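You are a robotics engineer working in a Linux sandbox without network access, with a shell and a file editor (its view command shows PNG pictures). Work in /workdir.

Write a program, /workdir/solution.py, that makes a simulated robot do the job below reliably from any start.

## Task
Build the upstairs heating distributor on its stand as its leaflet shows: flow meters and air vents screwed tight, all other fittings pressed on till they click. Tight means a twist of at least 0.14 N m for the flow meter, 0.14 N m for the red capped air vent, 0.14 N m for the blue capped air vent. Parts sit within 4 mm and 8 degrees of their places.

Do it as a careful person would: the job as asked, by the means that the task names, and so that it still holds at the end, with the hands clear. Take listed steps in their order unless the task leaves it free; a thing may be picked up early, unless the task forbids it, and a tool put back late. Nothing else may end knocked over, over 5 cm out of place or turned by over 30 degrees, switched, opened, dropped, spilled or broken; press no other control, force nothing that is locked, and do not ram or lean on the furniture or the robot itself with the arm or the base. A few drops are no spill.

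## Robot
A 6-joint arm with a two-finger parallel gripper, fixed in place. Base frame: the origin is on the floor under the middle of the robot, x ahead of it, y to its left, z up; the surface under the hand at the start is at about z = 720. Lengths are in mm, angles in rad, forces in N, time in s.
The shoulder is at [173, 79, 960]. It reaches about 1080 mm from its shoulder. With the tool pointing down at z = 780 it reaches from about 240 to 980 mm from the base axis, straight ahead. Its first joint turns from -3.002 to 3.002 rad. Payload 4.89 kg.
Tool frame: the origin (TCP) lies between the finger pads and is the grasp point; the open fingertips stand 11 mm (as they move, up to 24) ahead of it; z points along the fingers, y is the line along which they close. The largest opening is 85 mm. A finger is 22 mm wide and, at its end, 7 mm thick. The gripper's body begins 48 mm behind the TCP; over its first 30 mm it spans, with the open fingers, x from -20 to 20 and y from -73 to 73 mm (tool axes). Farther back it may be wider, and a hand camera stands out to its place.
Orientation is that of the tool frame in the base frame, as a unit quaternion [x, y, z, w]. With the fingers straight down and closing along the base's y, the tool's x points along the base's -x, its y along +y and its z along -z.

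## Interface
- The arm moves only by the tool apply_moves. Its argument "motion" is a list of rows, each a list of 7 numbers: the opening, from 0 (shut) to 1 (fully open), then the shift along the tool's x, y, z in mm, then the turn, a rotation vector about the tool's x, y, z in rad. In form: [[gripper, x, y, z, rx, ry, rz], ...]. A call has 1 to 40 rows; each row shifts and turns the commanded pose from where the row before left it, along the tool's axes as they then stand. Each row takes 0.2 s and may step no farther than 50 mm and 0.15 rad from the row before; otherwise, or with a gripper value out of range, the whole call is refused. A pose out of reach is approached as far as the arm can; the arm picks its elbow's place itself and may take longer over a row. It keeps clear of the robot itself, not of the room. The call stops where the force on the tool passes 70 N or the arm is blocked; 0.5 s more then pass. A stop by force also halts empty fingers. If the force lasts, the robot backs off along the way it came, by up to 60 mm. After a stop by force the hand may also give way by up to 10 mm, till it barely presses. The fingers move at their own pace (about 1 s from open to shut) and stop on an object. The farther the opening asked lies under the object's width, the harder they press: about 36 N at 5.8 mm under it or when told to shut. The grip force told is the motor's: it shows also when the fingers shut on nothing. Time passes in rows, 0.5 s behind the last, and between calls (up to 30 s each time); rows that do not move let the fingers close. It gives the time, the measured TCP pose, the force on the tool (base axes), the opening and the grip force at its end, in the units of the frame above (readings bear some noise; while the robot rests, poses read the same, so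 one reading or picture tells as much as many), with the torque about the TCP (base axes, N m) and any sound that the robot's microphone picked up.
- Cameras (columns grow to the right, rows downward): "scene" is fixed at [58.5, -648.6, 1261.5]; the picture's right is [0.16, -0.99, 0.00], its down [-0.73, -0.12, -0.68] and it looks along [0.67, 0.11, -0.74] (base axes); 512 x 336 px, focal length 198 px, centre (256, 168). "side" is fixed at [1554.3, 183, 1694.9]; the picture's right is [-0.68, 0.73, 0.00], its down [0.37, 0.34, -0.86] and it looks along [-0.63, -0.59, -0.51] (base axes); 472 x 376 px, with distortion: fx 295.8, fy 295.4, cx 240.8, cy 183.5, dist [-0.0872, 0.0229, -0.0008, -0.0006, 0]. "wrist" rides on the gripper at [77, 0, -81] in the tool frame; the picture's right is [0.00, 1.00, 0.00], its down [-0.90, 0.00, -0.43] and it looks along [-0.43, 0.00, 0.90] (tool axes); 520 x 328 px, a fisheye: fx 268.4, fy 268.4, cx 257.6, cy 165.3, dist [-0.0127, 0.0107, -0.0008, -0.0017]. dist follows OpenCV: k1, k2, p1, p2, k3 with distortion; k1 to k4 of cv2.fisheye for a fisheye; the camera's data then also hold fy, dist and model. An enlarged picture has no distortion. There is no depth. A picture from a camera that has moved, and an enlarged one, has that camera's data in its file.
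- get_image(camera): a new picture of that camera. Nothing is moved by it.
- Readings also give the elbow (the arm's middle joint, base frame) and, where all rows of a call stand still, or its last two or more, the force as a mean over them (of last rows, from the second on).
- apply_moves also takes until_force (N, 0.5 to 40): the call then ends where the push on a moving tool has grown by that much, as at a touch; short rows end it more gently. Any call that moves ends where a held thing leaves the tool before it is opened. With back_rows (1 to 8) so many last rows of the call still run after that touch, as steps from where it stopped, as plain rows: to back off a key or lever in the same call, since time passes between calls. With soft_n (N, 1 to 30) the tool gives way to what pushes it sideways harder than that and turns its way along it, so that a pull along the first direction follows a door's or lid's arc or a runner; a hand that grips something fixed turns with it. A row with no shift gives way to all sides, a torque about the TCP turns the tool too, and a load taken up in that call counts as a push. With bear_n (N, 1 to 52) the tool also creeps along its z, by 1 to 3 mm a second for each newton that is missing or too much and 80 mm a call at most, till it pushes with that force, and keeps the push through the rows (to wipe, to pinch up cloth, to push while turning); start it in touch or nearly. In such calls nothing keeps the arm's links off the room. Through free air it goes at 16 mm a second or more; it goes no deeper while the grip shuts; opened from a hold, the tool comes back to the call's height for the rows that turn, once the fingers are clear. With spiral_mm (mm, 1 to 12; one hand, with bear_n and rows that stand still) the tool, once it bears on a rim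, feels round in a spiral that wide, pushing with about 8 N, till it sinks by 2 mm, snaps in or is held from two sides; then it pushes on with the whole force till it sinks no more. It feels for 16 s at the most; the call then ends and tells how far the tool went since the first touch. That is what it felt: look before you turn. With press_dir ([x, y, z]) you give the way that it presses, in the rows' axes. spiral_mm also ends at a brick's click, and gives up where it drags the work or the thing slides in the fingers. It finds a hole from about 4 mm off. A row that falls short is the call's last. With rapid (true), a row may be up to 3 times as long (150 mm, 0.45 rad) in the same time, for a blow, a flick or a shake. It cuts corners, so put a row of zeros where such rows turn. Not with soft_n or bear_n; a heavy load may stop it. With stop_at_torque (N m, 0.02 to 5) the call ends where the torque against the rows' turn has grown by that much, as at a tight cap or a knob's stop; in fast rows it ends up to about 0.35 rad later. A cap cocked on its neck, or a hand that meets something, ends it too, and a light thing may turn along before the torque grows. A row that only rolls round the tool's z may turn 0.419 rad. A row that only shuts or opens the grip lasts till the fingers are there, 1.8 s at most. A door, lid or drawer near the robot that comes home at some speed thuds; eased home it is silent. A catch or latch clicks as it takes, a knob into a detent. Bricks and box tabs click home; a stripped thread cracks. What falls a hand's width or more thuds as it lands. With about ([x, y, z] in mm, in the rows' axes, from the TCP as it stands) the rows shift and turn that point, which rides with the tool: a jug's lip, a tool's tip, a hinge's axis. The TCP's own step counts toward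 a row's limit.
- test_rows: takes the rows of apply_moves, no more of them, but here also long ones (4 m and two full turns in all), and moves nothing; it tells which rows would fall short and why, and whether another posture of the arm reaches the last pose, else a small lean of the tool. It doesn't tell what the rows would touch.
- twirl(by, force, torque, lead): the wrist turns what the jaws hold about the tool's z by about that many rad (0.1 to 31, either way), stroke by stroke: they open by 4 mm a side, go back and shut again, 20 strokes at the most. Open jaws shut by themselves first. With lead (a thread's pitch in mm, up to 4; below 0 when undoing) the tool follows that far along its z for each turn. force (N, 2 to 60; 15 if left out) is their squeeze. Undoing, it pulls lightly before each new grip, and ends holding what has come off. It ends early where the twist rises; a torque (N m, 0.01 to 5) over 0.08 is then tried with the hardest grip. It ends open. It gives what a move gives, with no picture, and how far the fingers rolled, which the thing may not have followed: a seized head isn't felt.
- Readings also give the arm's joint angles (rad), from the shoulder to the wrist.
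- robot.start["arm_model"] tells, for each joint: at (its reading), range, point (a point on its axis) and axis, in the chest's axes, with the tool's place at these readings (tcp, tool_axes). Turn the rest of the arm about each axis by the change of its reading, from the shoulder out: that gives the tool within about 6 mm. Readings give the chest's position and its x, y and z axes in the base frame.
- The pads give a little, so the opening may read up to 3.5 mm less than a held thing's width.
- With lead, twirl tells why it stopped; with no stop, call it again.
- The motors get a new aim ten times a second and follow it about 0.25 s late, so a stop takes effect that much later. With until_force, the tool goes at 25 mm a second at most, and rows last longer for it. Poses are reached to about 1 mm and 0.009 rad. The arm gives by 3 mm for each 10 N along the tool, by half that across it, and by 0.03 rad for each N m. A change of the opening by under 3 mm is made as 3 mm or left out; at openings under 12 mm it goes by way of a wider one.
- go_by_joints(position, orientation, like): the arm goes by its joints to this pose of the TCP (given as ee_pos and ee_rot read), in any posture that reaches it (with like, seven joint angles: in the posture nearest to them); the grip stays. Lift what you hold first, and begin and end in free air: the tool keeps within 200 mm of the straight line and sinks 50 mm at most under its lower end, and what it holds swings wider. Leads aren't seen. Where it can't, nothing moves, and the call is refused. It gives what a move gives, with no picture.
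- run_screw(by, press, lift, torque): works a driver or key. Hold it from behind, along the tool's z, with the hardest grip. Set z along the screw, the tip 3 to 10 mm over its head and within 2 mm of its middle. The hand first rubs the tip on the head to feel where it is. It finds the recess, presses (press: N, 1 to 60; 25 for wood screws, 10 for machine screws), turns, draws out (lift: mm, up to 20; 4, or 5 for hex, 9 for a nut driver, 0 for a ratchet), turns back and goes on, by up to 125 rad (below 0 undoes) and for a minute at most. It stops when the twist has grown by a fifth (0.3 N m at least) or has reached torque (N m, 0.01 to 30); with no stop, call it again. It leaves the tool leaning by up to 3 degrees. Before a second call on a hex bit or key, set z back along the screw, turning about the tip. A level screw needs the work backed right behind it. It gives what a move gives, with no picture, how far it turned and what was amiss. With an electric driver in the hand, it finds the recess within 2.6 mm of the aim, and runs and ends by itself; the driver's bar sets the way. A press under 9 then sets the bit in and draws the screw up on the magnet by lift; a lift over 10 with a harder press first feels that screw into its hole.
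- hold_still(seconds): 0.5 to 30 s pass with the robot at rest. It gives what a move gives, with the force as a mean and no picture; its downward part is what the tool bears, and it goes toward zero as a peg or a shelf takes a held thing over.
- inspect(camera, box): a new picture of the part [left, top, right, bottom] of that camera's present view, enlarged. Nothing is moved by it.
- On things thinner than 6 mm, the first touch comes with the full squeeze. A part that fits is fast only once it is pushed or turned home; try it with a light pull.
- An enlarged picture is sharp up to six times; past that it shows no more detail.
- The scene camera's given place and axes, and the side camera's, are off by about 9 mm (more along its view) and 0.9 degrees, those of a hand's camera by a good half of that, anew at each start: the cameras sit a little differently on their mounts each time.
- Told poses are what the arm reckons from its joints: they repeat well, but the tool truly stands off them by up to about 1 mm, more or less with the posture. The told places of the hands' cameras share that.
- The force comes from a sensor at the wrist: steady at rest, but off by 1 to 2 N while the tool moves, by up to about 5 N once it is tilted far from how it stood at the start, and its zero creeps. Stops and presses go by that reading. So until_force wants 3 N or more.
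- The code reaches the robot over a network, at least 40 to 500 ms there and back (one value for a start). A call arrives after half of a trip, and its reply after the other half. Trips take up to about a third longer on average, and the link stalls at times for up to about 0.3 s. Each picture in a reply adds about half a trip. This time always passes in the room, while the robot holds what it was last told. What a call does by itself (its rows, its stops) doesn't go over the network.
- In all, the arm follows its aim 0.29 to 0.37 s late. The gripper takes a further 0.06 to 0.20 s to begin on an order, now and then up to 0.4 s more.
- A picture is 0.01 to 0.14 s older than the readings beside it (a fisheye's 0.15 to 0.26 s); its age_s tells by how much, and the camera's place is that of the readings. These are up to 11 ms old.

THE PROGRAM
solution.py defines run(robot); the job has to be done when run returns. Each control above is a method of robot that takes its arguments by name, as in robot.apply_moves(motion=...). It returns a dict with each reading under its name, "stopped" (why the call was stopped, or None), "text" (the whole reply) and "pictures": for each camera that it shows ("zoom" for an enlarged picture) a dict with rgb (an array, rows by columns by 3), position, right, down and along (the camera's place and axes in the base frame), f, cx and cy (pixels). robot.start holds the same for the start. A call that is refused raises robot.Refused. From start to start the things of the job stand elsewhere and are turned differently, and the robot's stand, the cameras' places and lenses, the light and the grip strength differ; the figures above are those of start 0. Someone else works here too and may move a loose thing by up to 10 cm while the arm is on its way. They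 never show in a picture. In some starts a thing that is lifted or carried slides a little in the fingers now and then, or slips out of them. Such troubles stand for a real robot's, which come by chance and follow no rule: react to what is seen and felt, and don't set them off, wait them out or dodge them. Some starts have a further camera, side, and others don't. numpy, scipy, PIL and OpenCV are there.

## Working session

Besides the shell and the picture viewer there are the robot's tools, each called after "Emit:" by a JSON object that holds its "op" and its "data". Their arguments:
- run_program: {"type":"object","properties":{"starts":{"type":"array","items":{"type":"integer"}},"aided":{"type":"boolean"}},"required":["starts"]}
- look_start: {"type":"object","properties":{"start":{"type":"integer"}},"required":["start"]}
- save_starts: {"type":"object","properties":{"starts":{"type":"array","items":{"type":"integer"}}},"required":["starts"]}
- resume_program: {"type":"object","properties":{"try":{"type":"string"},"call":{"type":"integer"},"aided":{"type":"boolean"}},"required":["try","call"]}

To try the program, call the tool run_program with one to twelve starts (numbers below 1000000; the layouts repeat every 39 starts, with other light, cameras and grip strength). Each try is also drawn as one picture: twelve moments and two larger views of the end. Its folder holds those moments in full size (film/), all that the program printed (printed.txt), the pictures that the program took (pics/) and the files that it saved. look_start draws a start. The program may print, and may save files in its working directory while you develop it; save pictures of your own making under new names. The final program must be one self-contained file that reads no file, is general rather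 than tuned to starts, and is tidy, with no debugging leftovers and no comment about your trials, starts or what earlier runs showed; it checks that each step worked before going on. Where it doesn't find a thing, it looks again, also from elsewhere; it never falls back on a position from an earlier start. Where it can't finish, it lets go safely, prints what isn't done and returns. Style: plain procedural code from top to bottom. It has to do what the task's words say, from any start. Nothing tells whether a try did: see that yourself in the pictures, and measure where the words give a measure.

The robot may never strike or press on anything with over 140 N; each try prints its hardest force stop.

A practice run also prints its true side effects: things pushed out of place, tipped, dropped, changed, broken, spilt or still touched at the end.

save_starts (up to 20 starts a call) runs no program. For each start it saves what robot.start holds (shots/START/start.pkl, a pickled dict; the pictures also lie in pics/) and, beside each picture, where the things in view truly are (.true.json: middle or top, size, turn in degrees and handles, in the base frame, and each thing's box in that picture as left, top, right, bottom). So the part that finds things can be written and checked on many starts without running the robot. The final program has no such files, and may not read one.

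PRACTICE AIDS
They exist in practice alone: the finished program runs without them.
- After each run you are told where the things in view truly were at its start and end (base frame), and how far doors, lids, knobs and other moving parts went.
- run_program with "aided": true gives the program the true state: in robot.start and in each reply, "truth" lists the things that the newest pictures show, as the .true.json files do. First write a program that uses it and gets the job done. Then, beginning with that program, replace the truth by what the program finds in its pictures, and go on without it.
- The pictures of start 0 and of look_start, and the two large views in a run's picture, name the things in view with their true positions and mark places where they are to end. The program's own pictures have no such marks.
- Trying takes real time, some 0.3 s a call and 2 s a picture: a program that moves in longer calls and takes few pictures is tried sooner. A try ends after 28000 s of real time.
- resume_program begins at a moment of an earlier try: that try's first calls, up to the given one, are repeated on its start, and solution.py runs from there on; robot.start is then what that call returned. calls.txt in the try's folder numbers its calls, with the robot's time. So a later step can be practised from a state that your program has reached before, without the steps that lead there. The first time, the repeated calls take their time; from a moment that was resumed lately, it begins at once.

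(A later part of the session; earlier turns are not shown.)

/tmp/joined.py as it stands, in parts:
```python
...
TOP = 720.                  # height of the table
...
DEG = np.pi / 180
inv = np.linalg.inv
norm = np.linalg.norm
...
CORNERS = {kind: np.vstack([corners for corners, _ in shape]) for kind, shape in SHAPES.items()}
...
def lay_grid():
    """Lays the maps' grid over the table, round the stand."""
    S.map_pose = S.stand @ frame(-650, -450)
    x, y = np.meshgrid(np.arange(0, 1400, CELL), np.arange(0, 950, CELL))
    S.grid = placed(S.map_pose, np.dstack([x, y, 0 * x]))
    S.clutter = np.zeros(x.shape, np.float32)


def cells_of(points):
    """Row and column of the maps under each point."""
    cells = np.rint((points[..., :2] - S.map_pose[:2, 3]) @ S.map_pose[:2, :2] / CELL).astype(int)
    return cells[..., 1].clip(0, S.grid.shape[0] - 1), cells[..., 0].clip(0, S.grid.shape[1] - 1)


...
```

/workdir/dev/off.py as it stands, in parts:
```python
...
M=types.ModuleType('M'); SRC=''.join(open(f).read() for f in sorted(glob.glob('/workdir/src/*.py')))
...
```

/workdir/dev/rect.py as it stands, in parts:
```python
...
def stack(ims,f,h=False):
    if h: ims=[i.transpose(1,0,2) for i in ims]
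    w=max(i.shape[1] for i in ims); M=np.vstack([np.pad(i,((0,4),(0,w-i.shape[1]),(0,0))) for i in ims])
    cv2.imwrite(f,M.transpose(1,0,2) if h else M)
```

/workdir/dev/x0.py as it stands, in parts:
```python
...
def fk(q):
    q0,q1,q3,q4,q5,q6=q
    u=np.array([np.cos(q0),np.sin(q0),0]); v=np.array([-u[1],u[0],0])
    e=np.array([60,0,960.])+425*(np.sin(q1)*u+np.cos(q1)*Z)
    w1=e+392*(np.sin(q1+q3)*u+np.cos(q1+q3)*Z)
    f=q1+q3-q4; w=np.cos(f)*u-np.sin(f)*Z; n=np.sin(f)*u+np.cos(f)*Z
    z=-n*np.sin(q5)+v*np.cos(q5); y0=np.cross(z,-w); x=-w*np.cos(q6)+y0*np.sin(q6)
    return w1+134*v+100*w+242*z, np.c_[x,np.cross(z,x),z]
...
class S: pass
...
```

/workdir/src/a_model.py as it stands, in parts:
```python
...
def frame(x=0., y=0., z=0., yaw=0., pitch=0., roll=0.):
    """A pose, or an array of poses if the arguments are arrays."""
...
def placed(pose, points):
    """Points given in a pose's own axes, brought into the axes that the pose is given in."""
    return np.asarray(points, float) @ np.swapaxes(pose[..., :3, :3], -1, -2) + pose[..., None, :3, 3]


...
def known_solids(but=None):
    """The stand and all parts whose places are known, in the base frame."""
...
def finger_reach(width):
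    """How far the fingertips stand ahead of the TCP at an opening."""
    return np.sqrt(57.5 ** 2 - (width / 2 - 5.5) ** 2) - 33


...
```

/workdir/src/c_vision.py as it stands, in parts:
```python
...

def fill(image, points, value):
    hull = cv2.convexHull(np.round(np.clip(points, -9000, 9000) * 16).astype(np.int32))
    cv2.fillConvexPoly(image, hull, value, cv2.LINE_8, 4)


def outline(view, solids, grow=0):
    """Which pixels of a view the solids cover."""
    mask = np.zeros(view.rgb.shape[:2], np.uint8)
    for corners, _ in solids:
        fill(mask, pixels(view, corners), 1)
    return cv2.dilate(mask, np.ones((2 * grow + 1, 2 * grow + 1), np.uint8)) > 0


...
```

View /workdir/view/b.png

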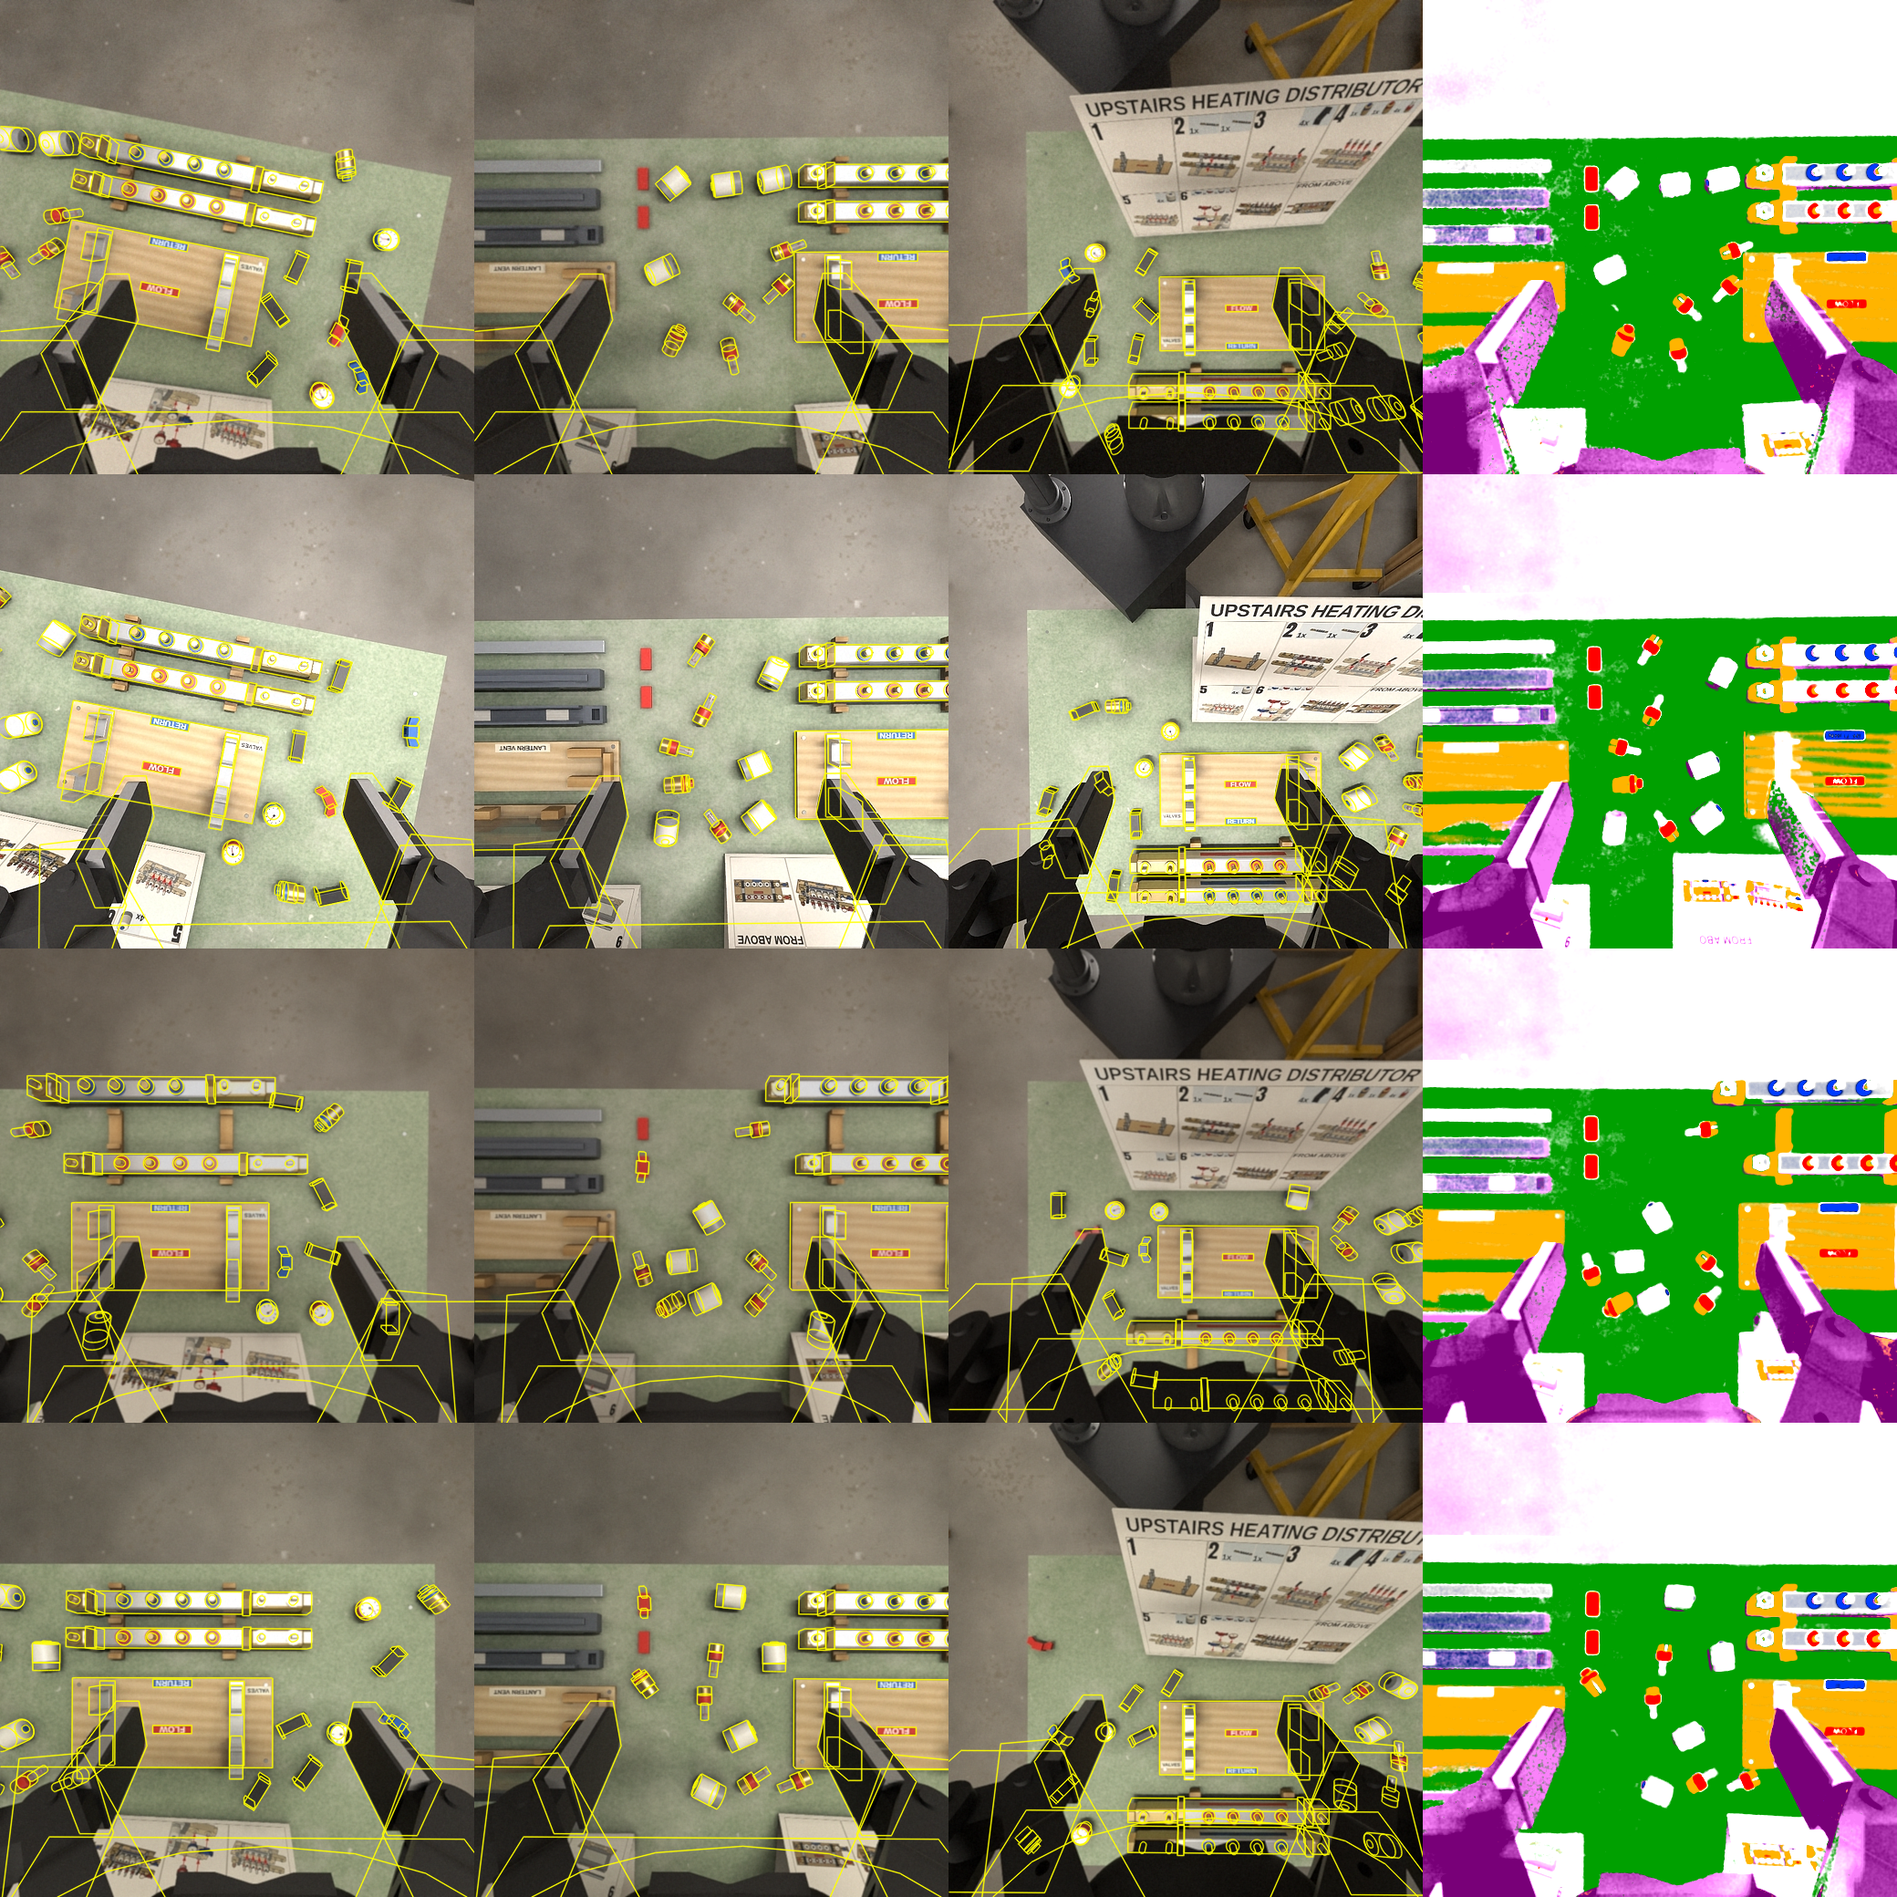

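```bash
cd /workdir; cat > src/b_space.py <<'EOF'


# ------------------------------------------------------------------------------------------- arm and free space

SHOULDER = np.array([60., 0., 960.])
UPPER_ARM, FOREARM, WRIST_ASIDE, WRIST_AHEAD, HAND = 425, 392, 134, 100, 242
DOWN = frame(pitch=np.pi)
LENS = frame(77, 0, -81.5, np.pi / 2, 0, -25.476 * DEG)     # the wrist camera in the tool's axes
CELL = 2.5
LEVELS = np.r_[0:160:4, 160:420:10]
LEVEL_AT = np.searchsorted(LEVELS, np.arange(420), 'right') - 1


def posture_of(tool):
    """The arm's heading, the reach and rise of the forearm's end, and the wrist's pitch, tilt and roll."""
    x, y, z = np.moveaxis(tool[..., :3, 3] - HAND * tool[..., :3, 2] - SHOULDER, -1, 0)
    reach = np.sqrt(np.maximum(x ** 2 + y ** 2 - WRIST_ASIDE ** 2, 1))
    heading = np.arctan2(y, x) - np.arctan2(WRIST_ASIDE, reach)
    turn = inv(frame(yaw=heading)) @ tool
    pitch, tilt = np.arctan2(-turn[..., 0, 2], -turn[..., 2, 2]), np.arcsin(turn[..., 1, 2].clip(-1, 1))
    roll = np.arctan2(turn[..., 1, 0], turn[..., 1, 1])
    return np.stack([heading, reach - WRIST_AHEAD * np.cos(pitch), z + WRIST_AHEAD * np.sin(pitch), pitch, tilt, roll], -1)


def tool_at(posture):
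    heading, reach, rise, pitch, tilt, roll = np.moveaxis(posture, -1, 0)
    return (frame(*SHOULDER, heading) @ frame(reach, WRIST_ASIDE, rise, 0, pitch) @ frame(WRIST_AHEAD, roll=tilt)
            @ DOWN @ frame(z=HAND, yaw=roll))


def span_of(posture):
    return np.hypot(posture[..., 1], posture[..., 2])


def within_reach(posture):
    return ((span_of(posture) < 813) & (posture[..., 1] > 130) & (abs(posture[..., 3:5]) < 68 * DEG).all(-1)
            & (abs(posture[..., 0]) < 2.9) & (abs(posture[..., 5]) < 2.95))


def arm_balls(posture):
    """Balls that cover the links from the upper arm to the wrist: their middles and radii."""
    heading, reach, rise = np.moveaxis(posture[..., :3], -1, 0)
    span = span_of(posture).clip(100, UPPER_ARM + FOREARM)
    slope = np.arctan2(rise, reach) + np.arccos((span ** 2 + UPPER_ARM ** 2 - FOREARM ** 2) / (2 * span * UPPER_ARM))
    elbow = UPPER_ARM * np.stack([np.cos(slope), 0 * slope, np.sin(slope)], -1)[..., None, :]
    wrist = np.stack([reach, 0 * reach, rise], -1)[..., None, :]
    aside, share = np.array([0, 1., 0]), np.linspace(0, 1, 11)[:, None]
    middles = [elbow * share[3:] + 138 * aside, elbow + (wrist - elbow) * share + 7 * aside,
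               wrist + 170 * share[2::2] * aside, elbow + 70 * aside]
    return placed(frame(*SHOULDER, heading), np.concatenate(middles, -2)), np.repeat([62, 50, 48, 64], [8, 11, 5, 1])


def hand_balls(width):
    """Balls that cover the hand at an opening, in the tool's axes. The first eight are the fingertips' corners."""
    tip, pad = finger_reach(width), width / 2
    finger = [(10.5, pad + y, tip - .5, 0) for y in (.5, 6.5)]
    finger += [(x, pad + 4, tip - z, 4) for x in (2.5, 7) for z in (4, 12, 20, 28)]
    finger += [(5, pad + 7, tip - 37, 9), (5, pad + 22, tip - 49, 10), (12, pad + 4, tip - 48, 9), (11, 12, -58, 10),
               (11, 30, -58, 10), (4, 48 + width / 12, -58, 16), (4, 46 + width / 12, -78, 16)]
    body = [(27 * np.cos(a), 27 * np.sin(a), -72, 13) for a in np.arange(8) * np.pi / 4]
    body += [(0, 0, -z, 42) for z in (102, 135, 170)] + [(0, 0, -205, 48), (0, 0, -HAND, 52), (0, 0, -280, 48)]
    body += [(85, 0, -88, 26), (55, 0, -97, 20), (-42, 0, -67, 15), (-42, 0, -93, 15)]
    return np.array([(x * i, y * j, z, r) for x, y, z, r in finger for i in (-1, 1) for j in (-1, 1)] + body)


def load_points(kind):
    """Points round a part, in its own axes."""
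    low, high = CORNERS[kind].min(0), CORNERS[kind].max(0)
    return np.array(list(product(*[np.linspace(a, b, int((b - a) / 18) + 2) for a, b in zip(low, high)])))


def lay_grid():
    """Lays the maps' grid over the table, round the stand."""
    S.map_pose = S.stand @ frame(-650, -450)
    x, y = np.meshgrid(np.arange(0, 1400, CELL), np.arange(0, 950, CELL))
    S.grid = placed(S.map_pose, np.dstack([x, y, 0 * x]))
    S.clutter, S.heights = np.zeros(x.shape, np.float32), None


def on_map(points):
    return (points[..., :2] - S.map_pose[:2, 3]) @ S.map_pose[:2, :2] / CELL


def cells_of(points):
    """Row and column of the maps under each point."""
    cells = np.rint(on_map(points)).astype(int)
    return cells[..., 1].clip(0, S.grid.shape[0] - 1), cells[..., 0].clip(0, S.grid.shape[1] - 1)


def fill(image, points, value):
    hull = cv2.convexHull(np.round(np.clip(points, -9000, 9000) * 16).astype(np.int32))
    cv2.fillConvexPoly(image, hull, value, cv2.LINE_8, 4)


def height_map(solids):
    heights = np.zeros_like(S.clutter)
    for corners, _ in sorted(solids, key=lambda solid: solid[0][:, 2].max()):
        fill(heights, on_map(corners), corners[:, 2].max() - TOP)
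    return heights


def gap_to(mask):
    """Each cell's distance from a mask."""
    return CELL * cv2.distanceTransform((~mask).astype(np.uint8), cv2.DIST_L2, 5)


def map_room(but=None):
    """Works out, level by level, how far each point over the table is from all that stands on it, but one part."""
    heights = np.maximum(S.clutter, height_map(known_solids(but)))
    if np.array_equal(heights, S.heights):
        return
    S.heights, S.room = heights, np.zeros((len(LEVELS),) + heights.shape, np.uint8)
    aside, top = np.full(heights.shape, 999, np.float32), np.zeros_like(heights)
    for index, level in enumerate(LEVELS):
        beside = np.minimum(gap_to(heights > level), 999)
        below = np.sqrt(aside ** 2 + (level - top).clip(0) ** 2)
        aside, top = np.where(beside <= below, beside, aside), np.where(beside <= below, level + np.float32(2), top)
        S.room[index] = np.minimum(2 * np.minimum(beside, below), 255)


def room_at(points):
    height = points[..., 2] - TOP
    room = S.room[(LEVEL_AT[height.clip(0, 419).astype(int)],) + cells_of(points)] / 2
    return np.maximum(room, height - S.heights.max())


def clearance(tools, width, load=None):
    """How far the arm, the hand and a load stay from all else at each pose; -99 where the arm can't be."""
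    posture, hand = posture_of(tools), hand_balls(width)
    links, radii = arm_balls(posture)
    middles = placed(tools, hand[:, :3])
    over_table = middles[..., 2] - TOP - hand[:, 3]
    own_column = norm(middles[..., :2] - SHOULDER[:2], axis=-1) - hand[:, 3] - 170
    gaps = [room_at(links) - radii, room_at(middles) - hand[:, 3], over_table[..., 40:] - 3, own_column]
    if load is not None:
        gaps.append(room_at(placed(tools, load)))
    return np.where(within_reach(posture) & (over_table.min(-1) > 2.5), np.concatenate(gaps, -1).min(-1), -99)


def in_steps(postures, shift, turn):
    """Tool poses along a chain of postures, in steps no longer than the given shift and turn."""
    poses = []
    for a, b in zip(postures, postures[1:]):
        probe = tool_at(np.linspace(a, b, 13))
        shifts = norm(np.diff(probe[:, :3, 3], axis=0), axis=1)
        turns = Rotation.from_matrix((inv(probe[:-1]) @ probe[1:])[:, :3, :3]).magnitude()
        count = int(12 * max(shifts.max() / shift, turns.max() / turn)) + 1
        poses.append(tool_at(np.linspace(a, b, count + 1)[1:]))
    return np.concatenate(poses)


def route(start, goal, width, load):
    """The lowest chain of postures from one pose to another that keeps well clear of everything, or None."""
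    ends = posture_of(np.array([start, goal]))
    best, chosen = -np.inf, None
    for lift in (None, 0, 30, 60, 100, 150, 210, 280, 360):
        chain = ends
        if lift is not None:
            raised = ends.copy()
            raised[:, 2] = min(ends[:, 2].max() + lift, 520)
            raised[:, 1] = np.minimum(raised[:, 1], np.sqrt(808 ** 2 - raised[:, 2] ** 2))
            chain = np.array([ends[0], *raised, ends[1]])
        poses = np.concatenate([[start], in_steps(chain, 12, .07)])
        gaps = clearance(poses, width, load)
        lowest = placed(poses, hand_balls(width)[:8, :3] if load is None else load)[..., 2].min(-1) - TOP
        gaps = np.minimum(gaps, lowest - 12)
        away = [norm(poses[:, :3, 3] - poses[end, :3, 3], axis=1) for end in (0, -1)]
        wanted = np.minimum(18, np.minimum(gaps[0] + away[0] / 5, gaps[-1] + away[1] / 5) - 3)
        if (gaps - wanted).min() > best and (gaps > np.minimum(wanted, 3)).all():
            best, chosen = (gaps - wanted).min(), chain
        if best >= 0:
            break
    return chosen
EOF
cat > /tmp/k.py <<'EOF'
import sys; sys.path.insert(0,'dev')
from off import *
exec(open('dev/x0.py').read().split('class S')[0])
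rng=np.random.default_rng(0)
for k in range(4):
    q=np.array([rng.uniform(-1,1),rng.uniform(0,1),rng.uniform(.5,1.5),0,rng.uniform(1,2),rng.uniform(-3,3)]); q[3]=q[1]+q[2]-rng.uniform(-.8,.8)
    p,R=fk(q); T=np.eye(4); T[:3,:3]=R; T[:3,3]=p
    P=M.posture_of(T); print(q,P,abs(M.tool_at(P)-T).max())
    print(M.arm_balls(P)[0][[7,8,18]], np.array([60,0,960.])+425*(np.sin(q[1])*np.array([np.cos(q[0]),np.sin(q[0]),0])+np.cos(q[1])*Z))
print(M.LENS, M.DOWN)
EOF
python - <<'EOF'
p='/workdir/src/c_vision.py'; s=open(p).read()
a=s.index('def fill('); b=s.index('def outline(')
s=s[:a]+s[b:]
open(p,'w').write(s)
EOF
python /tmp/k.py
```

```text
[0.27 0.27 0.54 0.15 1.02 1.88] [  0.27 397.4  679.69   0.66   0.55   1.88] 1.1368683772161603e-13
[[ 131.72  163.5  1369.63]
 [ 167.16   37.38 1369.63]
 [ 440.69  114.24 1639.69]] [ 169.05   30.64 1369.63]
[0.21 0.73 1.04 2.57 1.94 1.9 ] [  0.21 667.26 238.07  -0.8   -0.36   1.9 ] 2.842170943040401e-14
[[ 307.63  194.83 1276.84]
 [ 335.36   66.8  1276.84]
 [ 710.66  148.07 1198.07]] [ 336.84   59.95 1276.84]
[0.71 0.03 1.23 1.2  1.18 2.18] [  0.71 387.88 543.43   0.07   0.4    2.18] 1.1368683772161603e-13
[[ -19.68  113.57 1384.76]
 [  66.19   14.64 1384.76]
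 [ 348.34  259.53 1503.43]] [  70.78    9.35 1384.76]
[-0.4   0.42  0.53  0.72  1.12  1.02] [ -0.4  493.43 615.29   0.24   0.45   1.02] 1.1368683772161603e-13
[[ 274.35   59.09 1347.6 ]
 [ 223.27  -61.54 1347.6 ]
 [ 517.1  -185.97 1575.29]] [ 220.54  -67.98 1347.6 ]
[[  0.    -0.9   -0.43  77.  ]
 [  1.     0.     0.     0.  ]
 [  0.    -0.43   0.9  -81.5 ]
 [  0.     0.     0.     1.  ]] [[-1.  0.  0.  0.]
 [ 0.  1.  0.  0.]
 [-0.  0. -1.  0.]
 [ 0.  0.  0.  1.]]
```

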